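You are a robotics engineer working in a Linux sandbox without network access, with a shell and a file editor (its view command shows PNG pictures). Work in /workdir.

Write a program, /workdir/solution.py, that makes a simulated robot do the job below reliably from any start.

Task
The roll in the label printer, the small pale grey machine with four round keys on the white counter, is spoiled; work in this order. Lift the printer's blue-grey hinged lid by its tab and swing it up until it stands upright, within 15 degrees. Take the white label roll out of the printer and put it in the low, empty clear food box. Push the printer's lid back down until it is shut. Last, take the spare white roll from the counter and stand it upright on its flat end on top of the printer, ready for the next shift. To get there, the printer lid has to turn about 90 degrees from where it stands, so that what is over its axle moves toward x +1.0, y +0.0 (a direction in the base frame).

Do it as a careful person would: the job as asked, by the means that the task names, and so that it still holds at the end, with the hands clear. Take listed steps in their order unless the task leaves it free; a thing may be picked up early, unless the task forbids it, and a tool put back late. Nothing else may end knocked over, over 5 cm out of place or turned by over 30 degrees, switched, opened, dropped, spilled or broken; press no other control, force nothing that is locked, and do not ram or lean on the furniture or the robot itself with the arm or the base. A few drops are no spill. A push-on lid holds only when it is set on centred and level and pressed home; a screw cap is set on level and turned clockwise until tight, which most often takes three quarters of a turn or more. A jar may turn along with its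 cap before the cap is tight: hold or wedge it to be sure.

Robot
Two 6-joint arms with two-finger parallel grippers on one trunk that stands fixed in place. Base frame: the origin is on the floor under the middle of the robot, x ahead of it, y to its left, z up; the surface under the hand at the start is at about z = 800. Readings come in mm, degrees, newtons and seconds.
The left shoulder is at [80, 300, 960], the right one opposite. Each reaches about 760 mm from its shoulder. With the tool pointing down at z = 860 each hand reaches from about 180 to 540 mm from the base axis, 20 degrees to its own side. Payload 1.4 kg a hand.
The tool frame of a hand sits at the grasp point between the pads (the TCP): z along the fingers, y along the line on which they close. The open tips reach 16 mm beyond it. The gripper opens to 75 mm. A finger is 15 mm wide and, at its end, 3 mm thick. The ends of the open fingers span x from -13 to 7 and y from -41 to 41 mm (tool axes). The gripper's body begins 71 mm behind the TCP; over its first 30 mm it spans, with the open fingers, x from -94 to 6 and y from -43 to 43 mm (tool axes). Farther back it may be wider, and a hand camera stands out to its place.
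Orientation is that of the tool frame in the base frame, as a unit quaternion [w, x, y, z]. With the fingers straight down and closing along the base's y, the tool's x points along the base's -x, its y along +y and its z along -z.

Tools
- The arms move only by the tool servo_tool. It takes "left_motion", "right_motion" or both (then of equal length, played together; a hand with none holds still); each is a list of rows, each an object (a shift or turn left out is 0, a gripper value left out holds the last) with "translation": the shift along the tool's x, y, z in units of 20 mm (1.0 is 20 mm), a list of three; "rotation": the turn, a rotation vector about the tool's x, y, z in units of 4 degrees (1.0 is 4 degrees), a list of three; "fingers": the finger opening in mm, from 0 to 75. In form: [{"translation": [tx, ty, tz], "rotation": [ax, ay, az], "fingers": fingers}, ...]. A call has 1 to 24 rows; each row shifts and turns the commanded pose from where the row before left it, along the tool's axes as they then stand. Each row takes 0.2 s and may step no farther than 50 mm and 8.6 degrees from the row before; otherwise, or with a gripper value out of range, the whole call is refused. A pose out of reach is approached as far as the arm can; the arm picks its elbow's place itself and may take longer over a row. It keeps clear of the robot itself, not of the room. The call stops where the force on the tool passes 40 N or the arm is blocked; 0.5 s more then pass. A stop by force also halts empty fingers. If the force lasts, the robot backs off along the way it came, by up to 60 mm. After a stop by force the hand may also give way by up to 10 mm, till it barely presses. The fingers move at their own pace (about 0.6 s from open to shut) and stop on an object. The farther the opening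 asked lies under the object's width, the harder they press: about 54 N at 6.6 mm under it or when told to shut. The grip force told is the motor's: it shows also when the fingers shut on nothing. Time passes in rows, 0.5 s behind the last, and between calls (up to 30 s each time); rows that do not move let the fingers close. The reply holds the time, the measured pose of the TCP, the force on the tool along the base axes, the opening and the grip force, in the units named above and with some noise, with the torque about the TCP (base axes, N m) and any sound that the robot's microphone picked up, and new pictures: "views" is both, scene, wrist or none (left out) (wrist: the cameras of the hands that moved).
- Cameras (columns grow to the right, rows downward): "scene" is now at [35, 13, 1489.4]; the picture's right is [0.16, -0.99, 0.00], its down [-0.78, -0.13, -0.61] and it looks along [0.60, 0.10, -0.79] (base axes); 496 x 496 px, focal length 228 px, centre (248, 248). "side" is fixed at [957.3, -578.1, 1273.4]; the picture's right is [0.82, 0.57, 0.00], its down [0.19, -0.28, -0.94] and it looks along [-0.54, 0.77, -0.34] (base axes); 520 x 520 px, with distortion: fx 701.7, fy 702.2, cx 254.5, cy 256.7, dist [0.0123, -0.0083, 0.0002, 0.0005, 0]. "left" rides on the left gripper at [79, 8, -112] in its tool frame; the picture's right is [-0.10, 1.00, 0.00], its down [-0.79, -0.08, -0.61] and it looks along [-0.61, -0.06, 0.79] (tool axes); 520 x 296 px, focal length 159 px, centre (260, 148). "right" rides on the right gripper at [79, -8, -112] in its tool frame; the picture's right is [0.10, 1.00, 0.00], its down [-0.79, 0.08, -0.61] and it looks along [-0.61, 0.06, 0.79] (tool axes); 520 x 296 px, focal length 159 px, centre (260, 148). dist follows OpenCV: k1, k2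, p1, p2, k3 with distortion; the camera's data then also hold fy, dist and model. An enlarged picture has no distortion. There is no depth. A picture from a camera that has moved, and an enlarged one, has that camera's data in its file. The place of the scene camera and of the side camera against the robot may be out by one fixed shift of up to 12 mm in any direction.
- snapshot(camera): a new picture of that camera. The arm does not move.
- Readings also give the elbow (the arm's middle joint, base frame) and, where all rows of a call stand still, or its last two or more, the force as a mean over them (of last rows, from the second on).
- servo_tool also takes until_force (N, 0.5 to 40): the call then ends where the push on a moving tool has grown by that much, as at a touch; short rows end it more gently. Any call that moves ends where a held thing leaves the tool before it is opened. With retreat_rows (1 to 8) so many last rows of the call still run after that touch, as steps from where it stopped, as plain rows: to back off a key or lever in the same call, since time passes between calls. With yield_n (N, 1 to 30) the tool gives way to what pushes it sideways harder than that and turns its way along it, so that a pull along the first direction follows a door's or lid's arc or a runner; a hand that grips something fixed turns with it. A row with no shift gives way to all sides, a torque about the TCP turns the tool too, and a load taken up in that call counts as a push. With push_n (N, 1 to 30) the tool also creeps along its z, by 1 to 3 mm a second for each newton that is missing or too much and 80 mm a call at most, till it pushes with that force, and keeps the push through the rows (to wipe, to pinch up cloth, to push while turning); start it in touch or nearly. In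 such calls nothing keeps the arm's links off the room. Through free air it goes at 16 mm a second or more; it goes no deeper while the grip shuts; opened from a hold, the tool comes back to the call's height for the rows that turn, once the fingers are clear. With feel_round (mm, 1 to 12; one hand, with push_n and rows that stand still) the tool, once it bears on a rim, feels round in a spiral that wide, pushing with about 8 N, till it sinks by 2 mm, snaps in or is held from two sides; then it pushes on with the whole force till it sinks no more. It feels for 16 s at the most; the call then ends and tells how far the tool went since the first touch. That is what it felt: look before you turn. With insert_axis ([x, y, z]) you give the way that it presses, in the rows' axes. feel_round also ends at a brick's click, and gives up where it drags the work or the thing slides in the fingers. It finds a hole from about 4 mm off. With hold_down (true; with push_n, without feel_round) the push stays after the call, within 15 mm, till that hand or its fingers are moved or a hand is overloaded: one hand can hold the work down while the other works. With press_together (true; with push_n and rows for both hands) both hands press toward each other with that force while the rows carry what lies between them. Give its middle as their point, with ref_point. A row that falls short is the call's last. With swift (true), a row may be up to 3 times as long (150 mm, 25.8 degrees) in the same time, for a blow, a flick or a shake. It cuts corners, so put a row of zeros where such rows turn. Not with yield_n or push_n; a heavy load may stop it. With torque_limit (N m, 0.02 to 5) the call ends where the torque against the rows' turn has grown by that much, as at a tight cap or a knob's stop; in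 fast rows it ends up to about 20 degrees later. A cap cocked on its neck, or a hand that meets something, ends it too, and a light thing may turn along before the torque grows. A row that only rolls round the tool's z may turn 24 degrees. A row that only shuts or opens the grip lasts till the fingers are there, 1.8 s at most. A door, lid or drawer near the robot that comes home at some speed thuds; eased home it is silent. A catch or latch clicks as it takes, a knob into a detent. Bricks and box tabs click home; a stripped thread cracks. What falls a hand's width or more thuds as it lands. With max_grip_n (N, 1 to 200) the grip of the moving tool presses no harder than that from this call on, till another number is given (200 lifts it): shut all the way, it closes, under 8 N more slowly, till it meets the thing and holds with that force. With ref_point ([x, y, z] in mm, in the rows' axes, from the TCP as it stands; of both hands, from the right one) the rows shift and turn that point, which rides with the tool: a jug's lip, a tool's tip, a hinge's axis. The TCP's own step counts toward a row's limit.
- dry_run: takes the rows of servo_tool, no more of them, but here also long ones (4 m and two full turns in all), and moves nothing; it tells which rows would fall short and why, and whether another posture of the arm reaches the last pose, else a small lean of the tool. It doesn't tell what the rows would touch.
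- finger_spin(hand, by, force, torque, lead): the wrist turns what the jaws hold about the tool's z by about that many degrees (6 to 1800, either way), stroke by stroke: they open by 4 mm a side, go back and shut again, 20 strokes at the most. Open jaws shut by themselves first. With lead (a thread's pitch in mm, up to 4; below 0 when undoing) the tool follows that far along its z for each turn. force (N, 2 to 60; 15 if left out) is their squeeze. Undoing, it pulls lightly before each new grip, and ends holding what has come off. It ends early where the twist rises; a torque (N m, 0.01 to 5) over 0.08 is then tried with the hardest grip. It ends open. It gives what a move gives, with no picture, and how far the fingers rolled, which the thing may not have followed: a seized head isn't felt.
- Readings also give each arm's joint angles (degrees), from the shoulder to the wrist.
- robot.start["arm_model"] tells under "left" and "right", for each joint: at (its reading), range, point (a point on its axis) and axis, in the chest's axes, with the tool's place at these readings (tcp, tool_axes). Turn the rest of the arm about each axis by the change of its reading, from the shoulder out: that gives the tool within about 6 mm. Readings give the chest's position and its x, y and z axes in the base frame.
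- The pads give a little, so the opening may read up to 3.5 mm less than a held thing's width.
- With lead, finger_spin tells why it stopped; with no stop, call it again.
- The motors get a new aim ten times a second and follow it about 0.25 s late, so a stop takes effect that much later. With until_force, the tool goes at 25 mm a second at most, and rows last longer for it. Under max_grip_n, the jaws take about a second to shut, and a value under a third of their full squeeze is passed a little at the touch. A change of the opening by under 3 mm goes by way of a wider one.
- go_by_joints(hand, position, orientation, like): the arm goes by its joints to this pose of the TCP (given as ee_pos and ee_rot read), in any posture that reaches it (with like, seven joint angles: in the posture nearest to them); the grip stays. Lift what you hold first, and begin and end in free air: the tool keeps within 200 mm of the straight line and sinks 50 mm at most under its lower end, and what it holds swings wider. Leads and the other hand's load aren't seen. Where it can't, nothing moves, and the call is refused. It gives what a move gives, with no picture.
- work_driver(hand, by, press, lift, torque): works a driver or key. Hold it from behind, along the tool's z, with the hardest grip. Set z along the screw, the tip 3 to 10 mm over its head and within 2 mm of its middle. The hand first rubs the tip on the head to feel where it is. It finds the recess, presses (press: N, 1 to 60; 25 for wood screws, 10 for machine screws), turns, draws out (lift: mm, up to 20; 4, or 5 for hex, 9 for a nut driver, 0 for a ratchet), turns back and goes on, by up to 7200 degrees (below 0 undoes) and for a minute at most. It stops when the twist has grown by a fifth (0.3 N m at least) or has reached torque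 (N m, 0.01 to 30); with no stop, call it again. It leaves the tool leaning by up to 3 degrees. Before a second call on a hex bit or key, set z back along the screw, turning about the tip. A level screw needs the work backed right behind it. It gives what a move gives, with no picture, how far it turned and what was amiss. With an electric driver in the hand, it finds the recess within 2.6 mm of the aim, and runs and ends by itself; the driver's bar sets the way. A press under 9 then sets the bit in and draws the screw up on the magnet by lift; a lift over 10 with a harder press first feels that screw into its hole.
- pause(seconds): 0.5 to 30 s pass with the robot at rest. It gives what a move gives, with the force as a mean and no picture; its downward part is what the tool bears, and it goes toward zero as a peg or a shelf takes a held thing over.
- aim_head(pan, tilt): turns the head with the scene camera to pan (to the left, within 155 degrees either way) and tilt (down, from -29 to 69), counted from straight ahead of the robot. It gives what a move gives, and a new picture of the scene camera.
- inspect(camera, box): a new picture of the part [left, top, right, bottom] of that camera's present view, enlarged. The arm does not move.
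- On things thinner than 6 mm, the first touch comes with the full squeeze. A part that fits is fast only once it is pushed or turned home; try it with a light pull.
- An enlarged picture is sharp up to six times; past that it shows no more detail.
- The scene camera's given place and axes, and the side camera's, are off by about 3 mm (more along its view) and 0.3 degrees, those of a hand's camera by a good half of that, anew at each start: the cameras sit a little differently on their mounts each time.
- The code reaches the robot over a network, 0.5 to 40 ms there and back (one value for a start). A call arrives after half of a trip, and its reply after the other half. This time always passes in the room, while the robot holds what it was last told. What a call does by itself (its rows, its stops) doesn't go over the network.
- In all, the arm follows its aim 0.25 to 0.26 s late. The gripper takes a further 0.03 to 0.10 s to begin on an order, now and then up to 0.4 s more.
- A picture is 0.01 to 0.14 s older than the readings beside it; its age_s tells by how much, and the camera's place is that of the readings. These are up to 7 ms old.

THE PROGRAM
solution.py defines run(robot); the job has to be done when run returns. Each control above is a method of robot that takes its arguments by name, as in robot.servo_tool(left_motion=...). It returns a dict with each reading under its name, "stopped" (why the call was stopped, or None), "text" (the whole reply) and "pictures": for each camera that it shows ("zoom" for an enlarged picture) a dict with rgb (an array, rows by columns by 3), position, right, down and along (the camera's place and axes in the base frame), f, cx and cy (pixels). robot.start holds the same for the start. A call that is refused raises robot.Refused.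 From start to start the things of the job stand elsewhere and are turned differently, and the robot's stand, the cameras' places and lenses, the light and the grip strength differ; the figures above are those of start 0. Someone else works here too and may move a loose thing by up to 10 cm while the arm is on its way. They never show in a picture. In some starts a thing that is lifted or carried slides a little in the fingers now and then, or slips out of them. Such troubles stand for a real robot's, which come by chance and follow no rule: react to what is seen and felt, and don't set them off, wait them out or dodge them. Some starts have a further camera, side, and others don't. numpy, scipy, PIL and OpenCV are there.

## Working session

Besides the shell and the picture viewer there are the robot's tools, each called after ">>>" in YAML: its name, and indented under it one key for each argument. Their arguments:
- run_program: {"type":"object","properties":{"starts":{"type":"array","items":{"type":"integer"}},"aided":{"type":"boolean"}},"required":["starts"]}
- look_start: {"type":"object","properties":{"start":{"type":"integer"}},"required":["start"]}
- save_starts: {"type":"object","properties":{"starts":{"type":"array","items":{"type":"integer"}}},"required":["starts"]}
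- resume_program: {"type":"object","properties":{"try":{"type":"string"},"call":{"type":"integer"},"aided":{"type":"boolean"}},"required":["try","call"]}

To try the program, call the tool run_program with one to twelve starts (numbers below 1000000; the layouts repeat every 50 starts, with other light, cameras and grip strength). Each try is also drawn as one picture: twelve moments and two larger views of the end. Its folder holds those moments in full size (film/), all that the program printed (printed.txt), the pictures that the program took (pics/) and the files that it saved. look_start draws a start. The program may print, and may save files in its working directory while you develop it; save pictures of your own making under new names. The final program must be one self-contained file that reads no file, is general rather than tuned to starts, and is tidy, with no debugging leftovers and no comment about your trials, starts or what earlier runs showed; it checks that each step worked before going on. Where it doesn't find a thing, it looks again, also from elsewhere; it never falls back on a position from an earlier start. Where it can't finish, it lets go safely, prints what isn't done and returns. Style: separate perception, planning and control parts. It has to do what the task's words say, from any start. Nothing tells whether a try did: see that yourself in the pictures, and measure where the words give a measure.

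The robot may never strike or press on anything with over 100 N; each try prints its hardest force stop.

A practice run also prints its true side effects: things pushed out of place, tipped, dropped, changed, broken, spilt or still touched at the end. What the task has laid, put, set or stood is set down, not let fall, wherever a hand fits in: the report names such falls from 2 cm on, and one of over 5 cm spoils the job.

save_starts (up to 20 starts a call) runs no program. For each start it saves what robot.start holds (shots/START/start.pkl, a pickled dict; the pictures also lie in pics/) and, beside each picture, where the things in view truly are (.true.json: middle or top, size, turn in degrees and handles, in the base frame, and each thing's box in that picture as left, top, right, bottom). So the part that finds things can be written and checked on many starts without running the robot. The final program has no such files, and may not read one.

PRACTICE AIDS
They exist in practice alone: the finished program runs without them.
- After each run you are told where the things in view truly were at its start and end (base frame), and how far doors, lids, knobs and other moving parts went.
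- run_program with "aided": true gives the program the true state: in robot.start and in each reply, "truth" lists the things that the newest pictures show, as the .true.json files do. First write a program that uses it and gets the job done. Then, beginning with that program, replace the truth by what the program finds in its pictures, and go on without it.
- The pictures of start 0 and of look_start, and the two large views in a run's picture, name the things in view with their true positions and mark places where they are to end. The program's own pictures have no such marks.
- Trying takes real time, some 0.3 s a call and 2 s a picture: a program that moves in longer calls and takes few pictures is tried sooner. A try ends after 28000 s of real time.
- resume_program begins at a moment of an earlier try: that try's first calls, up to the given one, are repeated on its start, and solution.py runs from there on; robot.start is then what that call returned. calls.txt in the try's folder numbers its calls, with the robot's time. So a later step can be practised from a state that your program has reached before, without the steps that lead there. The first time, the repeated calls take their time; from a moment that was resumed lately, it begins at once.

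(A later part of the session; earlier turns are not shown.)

```bash
cd /workdir && cat b.sh && wc -l src/* dev/* tools/* && cat src/00_head.py src/10_things.py
```

```text
#!/bin/bash
cd /workdir; cat src/00_head.py src/10_things.py src/2*.py $(ls src/3*.py 2>/dev/null) src/40_ctl.py "$@" > solution.py; python3 -m py_compile solution.py
  244 src/00_head.py
   59 src/10_things.py
  205 src/20_see.py
  187 src/21_shapes.py
  283 src/30_plan.py
  127 src/31_rolls.py
  103 src/40_ctl.py
   44 dev/base.py
   24 dev/e1.py
   21 dev/e2.py
   29 dev/e3.py
   24 dev/e4.py
   25 dev/e5.py
   22 dev/e6.py
   14 dev/e7.py
   43 dev/kin.py
   77 dev/vis.py
   30 dev/xlib.py
   13 tools/lay.py
   12 tools/mont.py
    4 tools/par.sh
   13 tools/summ.py
   43 tools/util.py
 1646 total
"""Change the roll of a label printer with two arms.

Parts: geometry and kinematics, perception, planning, control, and the job itself.
Lengths are in mm and angles in degrees. The world frame is the base frame as the scene
camera sees it; each arm is calibrated into that frame by looking at the printer's key panel.
"""
import math
from collections import namedtuple

import cv2
import numpy as np
from scipy.optimize import least_squares
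from scipy.spatial.transform import Rotation


class Trouble(Exception):
    """A step could not be done."""


# ======================================================================================
# Geometry
# ======================================================================================

X, Y, Z = np.eye(3)
SIDES = {"left": 1, "right": -1}


def vec(*values):
    return np.array(values, float)


def points_of(x, y, z):
    return np.stack(np.broadcast_arrays(x, y, z), -1).astype(float)


def unit(v):
    return v / (np.linalg.norm(v, axis=-1, keepdims=True) + 1e-12)


def turn(rotvec):
    """Rotation matrices from rotation vectors in degrees."""
    rotvec = np.asarray(rotvec, float)
    flat = Rotation.from_rotvec(rotvec.reshape(-1, 3), degrees=True).as_matrix()
    return flat.reshape(rotvec.shape[:-1] + (3, 3))


def about(axis, angle):
    """Rotation matrices about one axis, for an array of angles."""
    angle, cross = np.radians(angle)[..., None, None], np.cross(np.eye(3), axis)
    return np.eye(3) + np.sin(angle) * cross + (1 - np.cos(angle)) * (cross @ cross)


def facing(axis, toward):
    """Axes with z along the axis and x as near as can be to a direction."""
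    y = unit(np.cross(axis, toward))
    return np.stack(np.broadcast_arrays(np.cross(y, axis), y, axis), -1)


def rotvec_of(R):
    return Rotation.from_matrix(R).as_rotvec(degrees=True)


def apply(R, v):
    return np.einsum("...ij,...j->...i", R, v)


def bearing(v):
    return np.degrees(np.arctan2(v[..., 1], v[..., 0]))


class Pose(namedtuple("Pose", "p R")):
    """A rigid frame, or an array of frames."""

    def __mul__(self, other):
        return Pose(self.at(other.p), self.R @ other.R)

    def inverse(self):
        back = np.swapaxes(self.R, -1, -2)
        return Pose(-apply(back, self.p), back)

    def at(self, point):
        return self.p + apply(self.R, point)

    def local(self, point):
        return self.inverse().at(point)

    def carry(self, points):
        """A list of points placed by every frame of the array."""
        return self.p[..., None, :] + points @ np.swapaxes(self.R, -1, -2)

    def shifted(self, shift):
        return Pose(self.p + shift, self.R)

    def pick(self, index):
        return Pose(self.p[index], self.R[index])

    def toward(self, other, share):
        return Pose(self.p + (other.p - self.p) * share,
                    self.R @ turn(rotvec_of(self.R.T @ other.R) * share))

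    def gap(self, other):
        """Distance and angle to another frame."""
        return np.linalg.norm(other.p - self.p), np.linalg.norm(rotvec_of(self.R.T @ other.R))


def stack(poses):
    return Pose(np.array([q.p for q in poses]), np.array([q.R for q in poses]))


def unstack(poses):
    return [Pose(p, R) for p, R in zip(*poses)]


def standing(x, y, z, heading=0.0):
    """Upright frames."""
    x, y, z, heading = np.broadcast_arrays(x, y, z, heading)
    return Pose(points_of(x, y, z), about(Z, heading))


def tool_axes(heading, tilt, roll=0.0):
    """The tool pointing down, then tilted toward the heading, then rolled about itself."""
    return about(Z, heading) @ about(-Y, tilt) @ np.diag([-1.0, 1.0, -1.0]) @ about(Z, roll)


# ======================================================================================
# Kinematics
# ======================================================================================

UPPER_ARM, FOREARM, FOREARM_BEND, WRIST_LINK = 264.0, 252.2, math.radians(13.76), 74.0
SHOULDER_OFFSET, HAND_LENGTH, HAND_OFFSET = 20.0, 166.4, 44.0
JOINT_LOW = vec(-148, -88, 2, -88, 2, -118)
JOINT_HIGH = vec(173, 118, 175, 88, 178, 118)
LEAST_ELBOW = 19.0


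def arm_foot(side):
    return vec(60, 300 * SIDES[side], 960)


def arm_plane(azimuth):
    """The normal of the arm's plane, and the direction in it at an angle from straight up."""
    out = np.stack([np.cos(azimuth), np.sin(azimuth), 0 * azimuth], -1)
    return np.cross(Z, out), lambda a: np.sin(a)[..., None] * out + np.cos(a)[..., None] * Z


def skeleton(side, joints):
    """Shoulder, elbow, wrist pitch and wrist yaw points, and the tool's pose."""
    sign, q = SIDES[side], np.moveaxis(np.radians(joints), -1, 0)
    normal, along = arm_plane(-sign * q[0])
    pitch = q[1] + q[2] + q[3]
    shoulder = arm_foot(side) + SHOULDER_OFFSET * along(0 * pitch + math.pi / 2)
    elbow = shoulder + UPPER_ARM * along(q[1])
    wrist = elbow + FOREARM * along(q[1] + q[2] - FOREARM_BEND)
    hand = wrist + WRIST_LINK * along(pitch)
    yaw, roll = (sign * (q[4] - math.pi / 2))[..., None], (-sign * q[5])[..., None]
    z, under = np.cos(yaw) * along(pitch) + np.sin(yaw) * normal, along(pitch + math.pi / 2)
    x = np.cos(roll) * under + np.sin(roll) * np.cross(z, under)
    tool = Pose(hand + HAND_LENGTH * z + HAND_OFFSET * x, np.stack([x, np.cross(z, x), z], -1))
    return np.stack([shoulder, elbow, wrist, hand], -2), tool


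def forward(side, joints):
    return skeleton(side, joints)[1]


def inverse(side, tool):
    """Joint angles for tool poses, and how many mm the arm could still stretch."""
    sign, x, z = SIDES[side], tool.R[..., :, 0], tool.R[..., :, 2]
    hand = tool.p - HAND_LENGTH * z - HAND_OFFSET * x - arm_foot(side)
    azimuth = np.arctan2(hand[..., 1], hand[..., 0])
    normal, along = arm_plane(azimuth)
    outward = (z * along(0 * azimuth + math.pi / 2)).sum(-1)
    pitch = (np.arctan2(outward, z[..., 2]) + math.pi / 4) % (2 * math.pi) - math.pi / 4
    out = np.hypot(hand[..., 0], hand[..., 1]) - SHOULDER_OFFSET - WRIST_LINK * np.sin(pitch)
    up = hand[..., 2] - WRIST_LINK * np.cos(pitch)
    span = np.hypot(out, up)
    bend = np.arccos(np.clip((span ** 2 - UPPER_ARM ** 2 - FOREARM ** 2) / (2 * UPPER_ARM * FOREARM), -1, 1))
    lean = np.arctan2(out, up) - np.arctan2(FOREARM * np.sin(bend), UPPER_ARM + FOREARM * np.cos(bend))
    under = along(pitch + math.pi / 2)
    roll = np.arctan2((x * np.cross(z, under)).sum(-1), (x * under).sum(-1))
    yaw = math.pi / 2 + sign * np.arcsin(np.clip((z * normal).sum(-1), -1, 1))
    elbow = bend + FOREARM_BEND
    joints = np.stack([-sign * azimuth, lean, elbow, pitch - lean - elbow, yaw, -sign * roll], -1)
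    return np.degrees(joints), UPPER_ARM + FOREARM - span


def within_reach(side, tool):
    """The pose itself, or one near it that the arm can take."""
    joints = inverse(side, tool)[0]
    lack = max(0.0, LEAST_ELBOW - joints[2])
    return forward(side, np.clip(joints + lack * vec(0, -0.5, 1, -0.5, 0, 0), JOINT_LOW, JOINT_HIGH))


class ArmModel:
    """Maps an arm's readings to the world: joint offsets, a shift, and sag at the shoulder."""

    PRIOR_MEAN = vec(0, 0, 0, 0, 0, 0, 0, 0, 0, 0.7)
    PRIOR_SPREAD = vec(0.7, 0.7, 1.0, 2.5, 2.0, 2.5, 14, 14, 8, 0.4)

    def __init__(self, side):
        self.side, self.errors, self.sightings = side, self.PRIOR_MEAN.copy(), []

    @staticmethod
    def _offsets(joints, errors):
        links = np.cumsum(np.radians(joints[..., 1:4]), -1) - vec(0, FOREARM_BEND, 0)
        load = np.sin(links) @ vec(0.45, 0.35, 0.2)
        return errors[:6] + (errors[9] * load)[..., None] * vec(0, 1, 0, 0, 0, 0)

    def pose(self, joints, errors=None):
        errors = self.errors if errors is None else errors
        return forward(self.side, joints + self._offsets(joints, errors)).shifted(errors[6:9])

    def joints(self, tool):
        """Joint readings that put the tool at world poses, and the stretch left."""
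        joints, spare = inverse(self.side, tool.shifted(-self.errors[6:9]))
        return joints - self._offsets(joints, self.errors), spare

    def freedom(self, tool):
        """How far the poses are from the arm's limits, in degrees or mm; negative beyond them."""
        joints, spare = self.joints(tool)
        inside = np.minimum(joints - JOINT_LOW, JOINT_HIGH - joints).min(-1)
        return np.minimum(inside, spare * 0.5 - 1)

    def to_world(self, reading):
        return self.pose(inverse(self.side, reading)[0])

    def to_reading(self, tool):
        return forward(self.side, self.joints(tool)[0])

    def learn(self, reading, in_tool, in_world, covariance):
        """Refit to one more sighting of a landmark, known in the world and seen from the tool."""
        weight = np.linalg.inv(np.linalg.cholesky(covariance + np.diag([0.6] * 3 + [0.25] * 3) ** 2))
        self.sightings.append((inverse(self.side, reading)[0], in_tool, in_world, weight))
        fit = least_squares(self._misfit, self.errors, loss="soft_l1", f_scale=2.0, x_scale=self.PRIOR_SPREAD)
        self.errors = fit.x

    def _misfit(self, errors):
        parts = [(errors - self.PRIOR_MEAN) / self.PRIOR_SPREAD]
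        for joints, in_tool, in_world, weight in self.sightings:
            off = in_world.inverse() * self.pose(joints, errors) * in_tool
            parts.append(weight @ np.concatenate([off.p, rotvec_of(off.R)]))
        return np.concatenate(parts)


# ======================================================================================
# The things of the job
# ======================================================================================

COUNTER = 800.0
CLUTTER_HEIGHT = 80.0

# The printer's frame: origin in the middle of its key panel, x toward the hinge, z up.
PANEL_HEIGHT = COUNTER + 85.0
HINGE = vec(166, 0, 3)
PRINTER_MIDDLE = vec(43, 0, 0)
HALF_WIDTH = 85.0
FRONT, BAY_START, OUTLET_FRONT = -56.0, 55.0, -80.0
PANEL = (-49.1, 48.4, 78.0)                 # the dark plate: from x, to x, half width
DISPLAY = (12.6, 37.8, 5.3, 70.9)           # each window: from x, to x, from |y|, to |y|
KEY_X, KEY_YS, KEY_TOP = -17.0, (-56.25, -18.75, 18.75, 56.25), 3.3
KEY_RING = (8.1, 10.35)
BAY_FRONT, BAY_BACK, BAY_SIDE = 60.0, 160.0, 79.0
BAY_FLOOR, SHELF_TOP, SHELF_EDGE = -50.0, -39.5, 31.5      # a shelf lies at each end of the roll
CRADLE = Pose(vec(110.5, 0, -46), about(X, -90.0))      # a roll's frame has z along its axis

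# The lid's frame: origin on the hinge, axes as the printer's while the lid is shut.
LID_LENGTH, LID_UNDER, LID_TOP = 110.0, -3.0, 1.0
TAB_X, TAB_HALF_THICK, TAB_HALF_WIDTH, TAB_TOP = -104.0, 4.0, 25.0, 20.0
UPRIGHT = 90.0

ROLL_RADIUS, ROLL_LENGTH, CORE_RADIUS = 27.0, 58.0, 8.0

# The box's frame: origin in the middle of its foot, x along its length. Half length, half width, height.
BOX_RIM, BOX_MOUTH, BOX_FOOT = vec(81, 45, 60), vec(76, 40, 60), vec(69, 34, 2)
BOX_CORNER = 19.0

# The hand, in the tool's frame.
OPEN = 75.0
HAND_CAMERA = vec(79, 0, -112)
FINGER_OUTLINE = [(6.5, 14, 3), (-7, 14, 3), (-20, 0, 4.5), (-33, -15, 6), (-50, -34, 14), (-80, -52, 22),
                  (-96, -57, 25), (-96, -68, 25), (6.5, -68, 25), (6.5, -54, 24), (6.5, -15, 6)]  # x, z, thickness


def resting_rolls(x, y, level, heading=None):
    """Rolls on a level surface: standing, or lying with their axis along a heading."""
    if heading is None:
        return standing(x, y, level + ROLL_LENGTH / 2)
    return standing(x, y, level + ROLL_RADIUS, heading) * Pose(np.zeros(3), about(Y, 90.0))


def block_corners(low, high):
    return np.array([(x, y, z) for x in (low[0], high[0]) for y in (low[1], high[1]) for z in (low[2], high[2])], float)


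def is_upright(roll):
    return abs(roll.R[2, 2]) > 0.95


def lid_frame(printer, angle):
    angle = np.asarray(angle, float)
    return printer * Pose(HINGE + 0 * angle[..., None], about(Y, angle))
```

```bash
cd /workdir && cat src/20_see.py src/21_shapes.py
```

```text
# ======================================================================================
# Perception
# ======================================================================================

class View:
    """A picture with its camera placed in the world. What the hand hides reads as NaN."""

    def __init__(self, picture, correction=None):
        self.rgb = np.asarray(picture["rgb"]).astype(np.float32)
        axes = np.stack([picture["right"], picture["down"], picture["along"]], 1)
        self.camera = Pose(np.array(picture["position"], float), Rotation.from_matrix(axes).as_matrix())
        if correction is not None:
            self.camera = correction * self.camera
        self.focal, self.centre = picture["f"], vec(picture["cx"], picture["cy"]) - 0.5
        self.grey = self.rgb.mean(2)
        self.hidden = np.zeros(self.grey.shape, np.uint8)

    def project(self, points):
        d = (points - self.camera.p) @ self.camera.R
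        return self.centre + self.focal * d[..., :2] / np.maximum(d[..., 2:], 1.0)

    def on_level(self, pixels, height):
        """Where the rays through pixels meet a level plane."""
        flat = (pixels - self.centre) / self.focal
        rays = np.concatenate([flat, np.ones_like(flat[..., :1])], -1) @ self.camera.R.T
        return self.camera.p + rays * ((height - self.camera.p[2]) / rays[..., 2:])

    def pixels_per_mm(self, point):
        return self.focal / np.linalg.norm(point - self.camera.p)

    def hide(self, points):
        """Mask the convex solid spanned by these points."""
        ahead = points[(points - self.camera.p) @ self.camera.R[:, 2] > 10]
        if len(ahead) > 2:
            hull = cv2.convexHull(np.clip(self.project(ahead), -5000, 5000).astype(np.int32))
            cv2.fillConvexPoly(self.hidden, hull, 1)

    def smooth(self, blur, image=None):
        image = self.grey if image is None else image
        shown = (self.hidden == 0).astype(np.float32)
        weight = cv2.GaussianBlur(shown, (0, 0), blur)
        out = cv2.GaussianBlur(image * shown, (0, 0), blur) / (weight + 1e-6)
        return np.where(shown > 0, out, np.nan).astype(np.float32)

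    @staticmethod
    def sample(image, pixels):
        flat = pixels.reshape(-1, 2).astype(np.float32)
        padded = np.concatenate([flat, np.zeros((-len(flat) % 2048, 2), np.float32)]).reshape(-1, 2048, 2)
        values = cv2.remap(image, padded, None, cv2.INTER_LINEAR, borderValue=(np.nan,) * 3)
        return values.reshape((-1,) + image.shape[2:])[:len(flat)].reshape(pixels.shape[:-1] + image.shape[2:])


# ---- Edge models: rows of (point, tangent, direction toward the brighter side) ----

def line_edges(start, end, bright, gap=4.0):
    start, end = vec(*start), vec(*end)
    count = max(3, int(np.linalg.norm(end - start) / gap))
    points = start + np.linspace(0.05, 0.95, count)[:, None] * (end - start)
    return np.stack(np.broadcast_arrays(points, unit(end - start), vec(*bright)), 1)


def dark_rectangle_edges(x0, x1, y0, y1):
    return np.concatenate([line_edges((x0, y0, 0), (x0, y1, 0), -X), line_edges((x1, y0, 0), (x1, y1, 0), X),
                           line_edges((x0, y0, 0), (x1, y0, 0), -Y), line_edges((x0, y1, 0), (x1, y1, 0), Y)])


def circle_edges(centre, radius, outward, count):
    out = apply(about(Z, np.arange(count) * 360 / count), X)
    return np.stack([centre + radius * out, np.cross(Z, out), outward * out], 1)


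PANEL_EDGES = np.concatenate(
    [dark_rectangle_edges(PANEL[0], PANEL[1], -PANEL[2], PANEL[2]), dark_rectangle_edges(*DISPLAY),
     dark_rectangle_edges(DISPLAY[0], DISPLAY[1], -DISPLAY[3], -DISPLAY[2])]
    + [circle_edges(vec(KEY_X, y, KEY_TOP), radius, outward, 10)
       for y in KEY_YS for radius, outward in zip(KEY_RING, (1, -1))])

Fit = namedtuple("Fit", "pose support covariance")


def nudged(pose, change):
    """Poses shifted and turned in their own axes by six numbers each."""
    return pose * Pose(change[..., :3], turn(change[..., 3:]))


def edge_frames(view, edges, pose):
    """Pixels of edge points, the unit normals toward their bright side, and pixels per mm along these."""
    points = pose.carry(edges[:, 0])
    pixels = view.project(points)
    normal = unit(view.project(points + edges[:, 1] @ pose.R.T) - pixels)[:, ::-1] * vec(1, -1)
    scale = ((view.project(points + edges[:, 2] @ pose.R.T) - pixels) * normal).sum(1)
    return pixels, normal * np.sign(scale)[:, None], np.abs(scale)


def find_edges(view, image, pixels, normal, reach):
    """The steepest rise of brightness within reach of each pixel: its place and its strength."""
    steps = np.linspace(-1, 1, 25)
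    offsets, rows = steps * reach[:, None], np.arange(len(pixels))
    n, t = normal[:, None], normal[:, None, ::-1] * vec(-1, 1)
    at = pixels[:, None] + offsets[..., None] * n
    rise = np.mean([view.sample(image, at + 0.7 * n + k * t) - view.sample(image, at - 0.7 * n + k * t)
                    for k in (-1.5, 0, 1.5)], 0)
    shown, rise = np.isfinite(rise).all(1), np.nan_to_num(rise)
    best = np.argmax(rise * (1 - 0.4 * steps ** 2), 1)
    near = np.abs(offsets - offsets[rows, best][:, None]) < np.maximum(1.5, reach / 6)[:, None]
    weight = np.maximum(rise - 0.6 * rise[rows, best][:, None], 0) * near
    place = (weight * offsets).sum(1) / (weight.sum(1) + 1e-9)
    strength = np.where((best > 0) & (best < len(steps) - 1), rise[rows, best], 0)
    return pixels + place[:, None] * normal, np.where(shown, strength, np.nan)


def fit_edges(view, image, edges, pose, spread, reaches, faintest):
    """Refine a pose on the picture's edges. Support is the share of the visible edges that agree."""
    change, prior = np.zeros(6), np.diag(np.asarray(spread, float) ** -2)
    for reach in reaches:
        pixels, normal, scale = edge_frames(view, edges, nudged(pose, change))
        found, strength = find_edges(view, image, pixels, normal, np.maximum(reach * scale, 1.5))
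        usable = np.nan_to_num(strength) > faintest

        def misfit(c):
            return ((view.project(nudged(pose, c).carry(edges[:, 0])) - found) * normal).sum(-1)

        for _ in range(4):
            off = misfit(change)
            slope = (misfit(change + 0.01 * np.eye(6)) - off).T / 0.01
            weight = 4 * usable / (1 + (off / np.maximum(0.25 * reach * scale, 0.3)) ** 2) ** 2
            information = slope.T @ (weight[:, None] * slope) + prior
            change = change - np.linalg.solve(information, slope.T @ (weight * off) + prior @ change)
    agree = usable & (np.abs(misfit(change)) < np.maximum(0.6 * scale, 0.7))
    support = agree.sum() / max(np.isfinite(strength).sum(), 0.55 * len(edges))
    return Fit(nudged(pose, change), support, 4 * np.linalg.inv(information))


def correlation(values, pattern):
    """Correlation of each row of values with the pattern; rows that are mostly hidden score low."""
    shown = np.isfinite(values)
    count = shown.sum(-1, keepdims=True) + 1e-9
    values = np.nan_to_num(values)
    a = (values - values.sum(-1, keepdims=True) / count) * shown
    b = (pattern - (pattern * shown).sum(-1, keepdims=True) / count) * shown
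    score = (a * b).sum(-1) / np.sqrt((a * a).sum(-1) * (b * b).sum(-1) + 1e-6)
    return score * np.clip(count[..., 0] / (0.55 * len(pattern)), 0, 1)


# ---- The printer ----

def panel_pattern(blur, gap):
    """Points on the printer's top and how bright they look through a blur."""
    x, y = np.meshgrid(np.arange(FRONT - 20, BAY_START + 20), np.arange(-HALF_WIDTH - 20, HALF_WIDTH + 21))
    tone = np.full(x.shape, 0.85)
    plate = (x > PANEL[0]) & (x < PANEL[1]) & (abs(y) < PANEL[2])
    tone[plate] = 0.38
    tone[plate & (x > KEY_X - 27) & (x < KEY_X - 14) & (abs(y) < 70)] = 0.52
    tone[(x > DISPLAY[0]) & (x < DISPLAY[1]) & (abs(y) > DISPLAY[2]) & (abs(y) < DISPLAY[3])] = 0.02
    tone[(x > BAY_START + 1) & (abs(y) < HALF_WIDTH)] = 0.45
    for key_y in KEY_YS:
        tone[np.hypot(x - KEY_X, y - key_y) < 11] = 0.3
    keep = ((x % gap == 0) & (y % gap == 0) & (x >= FRONT - blur) & (x <= BAY_START)
            & (abs(y) <= HALF_WIDTH + blur))
    return np.stack([x[keep], y[keep], 0 * x[keep]], 1), cv2.GaussianBlur(tone, (0, 0), blur)[keep]


def panel_scores(view, poses, blur, gap):
    points, tone = panel_pattern(blur, gap)
    image = view.smooth(0.7 * blur * view.pixels_per_mm(poses.p.mean(0)))
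    batches = np.array_split(np.arange(len(poses.p)), len(poses.p) // 4000 + 1)
    return np.concatenate([correlation(view.sample(image, view.project(poses.pick(b).carry(points))), tone)
                           for b in batches])


def fit_panel(view, guess, spread):
    """The printer's pose near a guess: a shrinking random search on brightness, then the edges."""
    image = view.smooth(0.6, 255 * (view.grey / 255) ** 1.2)
    random, spread, fits = np.random.default_rng(0), np.asarray(spread, float), []
    for _ in range(4):
        mean, shape = np.zeros(6), np.diag(spread)
        for blur in (6, 5, 4, 3, 2.5, 2, 1.5, 1.5):
            changes = mean + random.normal(size=(1200, 6)) @ shape.T
            scores = panel_scores(view, nudged(guess, changes), blur, 7) - 0.003 * ((changes / spread) ** 2).sum(1)
            best = changes[np.argsort(-scores)[:30]]
            mean, shape = best.mean(0), np.linalg.cholesky(1.5 * np.cov(best.T) + np.diag(spread / 100) ** 2)
        fits.append(fit_edges(view, image, PANEL_EDGES, nudged(guess, mean), 3 * spread, (3, 2, 1.2, 1.2), 4))
        if fits[-1].support > 0.8:
            break
    return max(fits, key=lambda fit: fit.support)


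def search_panel(view, region):
    """The likeliest pose of the printer in a region (x from, x to, y from, y to) of the counter."""
    x, y, heading = np.meshgrid(np.arange(*region[:2], 8), np.arange(*region[2:], 8), np.arange(-180, 180, 10))
    poses = standing(x.ravel(), y.ravel(), PANEL_HEIGHT, heading.ravel())
    poses = poses.pick(np.argsort(-panel_scores(view, poses, 6, 14))[:400])
    return poses.pick(np.argmax(panel_scores(view, poses, 4, 5)))


def hand_solids(opening):
    """Corner points of the fingers and of the gripper's body, in the tool's frame."""
    solids = [block_corners((-96, -45, -100), (7, 45, -64))]
    for sign in (1, -1):
        for part in (FINGER_OUTLINE[:4] + FINGER_OUTLINE[-1:], FINGER_OUTLINE[3:]):
            solids.append(np.array([(x + 2.5 * np.sign(x), sign * (opening / 2 + y), z + 2)
                                    for x, z, thick in part for y in (-2.5, thick + 4)]))
    return solids




# ---- Pale things on a pale counter: matching outlines to the directions of edges ----

# Points and tangents of a thing's edges, how much each counts, and points on its plain faces.
Outline = namedtuple("Outline", "points tangents weights faces")
Match = namedtuple("Match", "pose score")


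class Matcher:
    """Scores outlines against one view."""

    def __init__(self, view, scale):
        self.view, self.scale, self.fields = view, scale, {}
        gy, gx = np.gradient(view.smooth(max(1.0, 0.9 * scale), 100 * np.log(view.grey + 25)))
        power = gx ** 2 + gy ** 2
        floor = max(5 * np.nanpercentile(power, 30), (0.35 / scale) ** 2)
        self.directions = np.nan_to_num(np.dstack([gx ** 2 - gy ** 2, 2 * gx * gy]) / (power + floor)[..., None])
        self.directions *= np.nan_to_num(power / (power + 12 * floor) + 0.5)[..., None] / 1.2
        self.unseen = np.where(np.isfinite(power), 0, np.nan).astype(np.float32)
        colour = np.log(cv2.GaussianBlur(view.rgb, (0, 0), 1.5 * scale) + 8)
        pale = (view.grey > np.percentile(view.grey, 60)) & (np.ptp(colour, axis=2) < 0.45)
        colour -= np.median(colour[pale] if pale.any() else colour.reshape(-1, 3), 0)
        self.teal = np.clip((colour[..., 1:].mean(2) - colour[..., 0]) / 0.13, 0, 1) + self.unseen
        self.tinted = np.clip(np.ptp(colour, axis=2) / 0.12 - 0.6, 0, 1) + self.unseen
        self.shade = -colour.mean(2) + self.unseen
        self.unlike_paper = np.maximum(self.tinted, np.clip((self.shade - 0.6) / 0.3, 0, 1))

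    def field(self, blur):
        if blur not in self.fields:
            spread = cv2.GaussianBlur(self.directions, (0, 0), blur * self.scale)
            self.fields[blur] = (spread * math.hypot(1, blur / 2.5) + self.unseen[..., None]).astype(np.float32)
        return self.fields[blur]

    def edge_score(self, outline, blur):
        pixels = self.view.project(outline.points)
        u, v = np.moveaxis(unit(self.view.project(outline.points + outline.tangents) - pixels), -1, 0)
        field = self.view.sample(self.field(blur), pixels)
        agreement = field[..., 0] * (v * v - u * u) - field[..., 1] * 2 * u * v
        seen = np.isfinite(agreement) * outline.weights
        return (np.nan_to_num(agreement) * seen).sum(-1) / np.maximum(seen.sum(-1), 0.75 * outline.weights.sum(-1))

    def mean_at(self, image, points, unseen=0.0):
        return np.nan_to_num(self.view.sample(image, self.view.project(points)), nan=unseen).mean(-1)

    def score(self, shape, poses, blur):
        scores = []
        for part in np.array_split(np.arange(len(poses.p)), len(poses.p) // 3000 + 1):
            outline = shape(poses.pick(part), self.view.camera.p)
            scores.append(self.edge_score(outline, blur) - 0.5 * self.mean_at(self.unlike_paper, outline.faces))
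        return np.concatenate(scores)

    def refine(self, shape, guess, spread):
        """The best pose near a guess; the spread is of shifts and turns along the world's axes."""
        random, spread = np.random.default_rng(0), np.asarray(spread, float) + 1e-3
        mean, extent = np.zeros(6), np.diag(spread)
        for blur in (3, 2, 1.2, 0.7, 0.7, 0.7):
            changes = mean + random.normal(size=(300, 6)) @ extent.T
            poses = Pose(guess.p + changes[:, :3], turn(changes[:, 3:]) @ guess.R)
            order = np.argsort(0.004 * ((changes / spread) ** 2).sum(1) - self.score(shape, poses, blur))
            best = changes[order[:20]]
            mean, extent = best.mean(0), np.linalg.cholesky(1.5 * np.cov(best.T) + np.diag(spread / 50) ** 2)
        pose = Pose(guess.p + mean[:3], turn(mean[3:]) @ guess.R)
        return Match(pose, self.score(shape, stack([pose]), 0.7)[0])

    def find(self, shape, poses, spread, count=5):
        """The best separate matches among candidate poses, refined."""
        poses = poses.pick(np.isfinite(self.view.sample(self.unseen, self.view.project(poses.p))))
        scores, matches = self.score(shape, poses, 3) if len(poses.p) else np.zeros(0), []
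        while len(matches) < count and np.isfinite(scores).any():
            best = poses.pick(np.argmax(scores))
            scores[np.linalg.norm(poses.p - best.p, axis=1) < 18] = -np.inf
            matches.append(self.refine(shape, best, spread))
        return sorted(matches, key=lambda match: -match.score)


def roll_outline(rolls, eye):
    """The rims, the sides and the core of rolls as seen from a point."""
    axis = rolls.R[..., 2] * np.sign(((eye - rolls.p) * rolls.R[..., 2]).sum(-1, keepdims=True))
    frames = Pose(rolls.p, facing(axis, eye - rolls.p))
    out, _, up = frames.local(eye).T[..., None]
    half, end = np.arccos(np.clip(ROLL_RADIUS / out, -1, 0.9)), ROLL_LENGTH / 2
    end_seen = np.clip((up - end) / np.hypot(out, up) / 0.25, 0, 1)
    shares, ring = np.linspace(-0.92, 0.92, 12), np.linspace(0, 2 * math.pi, 8, endpoint=False) + 0 * half

    def arc(angles, radius, height, weight):
        cos, sin = np.cos(angles), np.sin(angles)
        return points_of(radius * cos, radius * sin, height), points_of(-sin, cos, 0), weight + 0 * cos

    parts = [arc(half * shares, ROLL_RADIUS, end, 1), arc(half * shares, ROLL_RADIUS, -end, 1),
             arc(math.pi + (math.pi - half) * shares, ROLL_RADIUS, end, end_seen),
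             arc(ring, CORE_RADIUS, end, 1.5 * end_seen)]
    for sign in (1, -1):
        side = arc(sign * half + np.zeros(8), ROLL_RADIUS, np.linspace(-25, 25, 8), 1.5 * out / np.hypot(out, up))
        parts.append((side[0], Z + 0 * side[0], side[2]))
    points, tangents, weights = (np.concatenate(part, 1) for part in zip(*parts))
    faces = [arc(half * shares[2:10:2], ROLL_RADIUS, z, 1)[0] for z in (-18, 0, 18)] + [arc(ring, 19, end, 1)[0]]
    return Outline(frames.carry(points), tangents @ np.swapaxes(frames.R, 1, 2), weights,
                   frames.carry(np.concatenate(faces, 1)))


def rounded_rectangle(size, corner):
    """Points along a level outline, and the outward normals there."""
    x, y = size[:2] - corner
    quarter = ([(x, t * y, 0) for t in (0.25, 0.75)] + [(x, y, a) for a in (15, 45, 75)]
               + [(t * x, y, 90) for t in (0.1, 0.3, 0.5, 0.7, 0.9)])
    centres, normals = np.array(quarter) * vec(1, 1, 0), apply(about(Z, np.array(quarter)[:, 2]), X)
    mirrors = np.array([(1, 1, 1), (-1, 1, 1), (1, -1, 1), (-1, -1, 1)])[:, None]
    return ((centres + corner * normals + size[2] * Z) * mirrors).reshape(-1, 3), (normals * mirrors).reshape(-1, 3)


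BOX_EDGES = [np.concatenate(part) for part in zip(rounded_rectangle(BOX_RIM - vec(0.7, 0.7, 2), BOX_CORNER + 2),
                                                  rounded_rectangle(BOX_FOOT, BOX_CORNER - 2))]
BOX_FACES = np.array([(x, y, z) for x in (-55, -20, 20, 55) for y in (-24, 24) for z in (2, 45)], float)


def box_outline(boxes, eye):
    """The rim, and the side of the foot that faces the eye."""
    points, normals = boxes.carry(BOX_EDGES[0]), BOX_EDGES[1] @ np.swapaxes(boxes.R, 1, 2)
    faces_eye = np.clip((unit(eye - points) * normals).sum(-1) / 0.15, 0, 1)
    weights = np.where(BOX_EDGES[0][:, 2] > 30, 1.0, faces_eye)
    return Outline(points, np.cross(Z, normals), weights, boxes.carry(BOX_FACES))


def grid_over(centre, reach, gap, headings=(0.0,)):
    """Columns of x, y and heading that cover a square."""
    steps = np.arange(-reach, reach + 1, gap)
    return [a.ravel() for a in np.meshgrid(centre[0] + steps, centre[1] + steps, headings)]


def find_box(view, centre, reach):
    x, y, heading = grid_over(centre, reach, 8, np.arange(0, 180, 7.5))
    matcher = Matcher(view, view.pixels_per_mm(centre))
    return matcher.find(box_outline, standing(x, y, COUNTER, heading), (5, 5, 2, 0, 0, 5))


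def find_rolls(view, centre, reach, level, lying):
    matcher = Matcher(view, view.pixels_per_mm(centre))
    x, y, heading = grid_over(centre, reach, 6, np.arange(0, 180, 15.0) if lying else (0.0,))
    rolls = resting_rolls(x, y, level, heading if lying else None)
    return matcher.find(roll_outline, rolls, (4, 4, 2, 0, 0, 8 * lying))


LID_EDGES = np.concatenate(
    [line_edges((-LID_LENGTH, -HALF_WIDTH, 0), (-LID_LENGTH, HALF_WIDTH, 0), -X, 6)]
    + [line_edges((-LID_LENGTH, sign * HALF_WIDTH, 0), (-20, sign * HALF_WIDTH, 0), sign * Y, 6) for sign in (1, -1)])
LID_FACE = np.array([(x, y, 0) for x in np.arange(-102, -10, 15) for y in np.arange(-75, 76, 25)], float)


def lid_angle(view, printer):
    """The lid's angle that best explains the edges and the blue-grey colour, and its score."""
    angles = np.arange(-2, 108, 0.5)
    lids = lid_frame(printer, angles) * Pose((LID_UNDER + LID_TOP) / 2 * Z, np.eye(3))
    matcher = Matcher(view, view.pixels_per_mm(printer.at(HINGE)))
    outline = Outline(lids.carry(LID_EDGES[:, 0]), LID_EDGES[:, 1] @ np.swapaxes(lids.R, 1, 2),
                      np.ones(len(LID_EDGES)), lids.carry(LID_FACE))
    beyond = lids.carry(LID_EDGES[:, 0] + 9 * LID_EDGES[:, 2])
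    scores = (matcher.edge_score(outline, 1.2) + matcher.mean_at(matcher.teal, outline.faces, 0.5)
              - 0.5 * matcher.mean_at(matcher.teal, beyond))
    return angles[np.argmax(scores)], scores.max()


class Chart:
    """Where the counter is bare, as the scene camera sees it."""

    CELL, ORIGIN = 4.0, vec(200, -640)

    def __init__(self, view, known):
        """Known things are lists of corner points; they are not clutter, but leave no room either."""
        self.x, self.y = np.meshgrid(self.ORIGIN[0] + self.CELL * np.arange(170), self.ORIGIN[1] + self.CELL * np.arange(320))
        pixels = view.project(points_of(self.x, self.y, COUNTER))
        bare = view.sample(Matcher(view, 0.4).unlike_paper, pixels) < 0.6
        for corners in known:
            view.hide(corners)
        covered = view.sample(view.hidden.astype(np.float32), pixels) > 0
        _, labels, stats, _ = cv2.connectedComponentsWithStats(cv2.erode(np.uint8(bare | covered), np.ones((5, 5))))
        largest = np.uint8(labels == 1 + np.argmax(stats[1:, cv2.CC_STAT_AREA]))
        counter = cv2.fillConvexPoly(np.zeros_like(largest), cv2.convexHull(cv2.findNonZero(largest)), 1) > 0
        self.clear = self.CELL * cv2.distanceTransform(np.uint8(bare | covered | ~counter), cv2.DIST_L2, 5)
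        self.room = self.CELL * cv2.distanceTransform(np.uint8(bare & counter & ~covered), cv2.DIST_L2, 5)

    def to_clutter(self, x, y):
        row, column = ((v - origin) / self.CELL + 0.5 for v, origin in zip((y, x), self.ORIGIN[::-1]))
        rows, columns = self.clear.shape
        return self.clear[np.clip(row, 0, rows - 1).astype(int), np.clip(column, 0, columns - 1).astype(int)]
```

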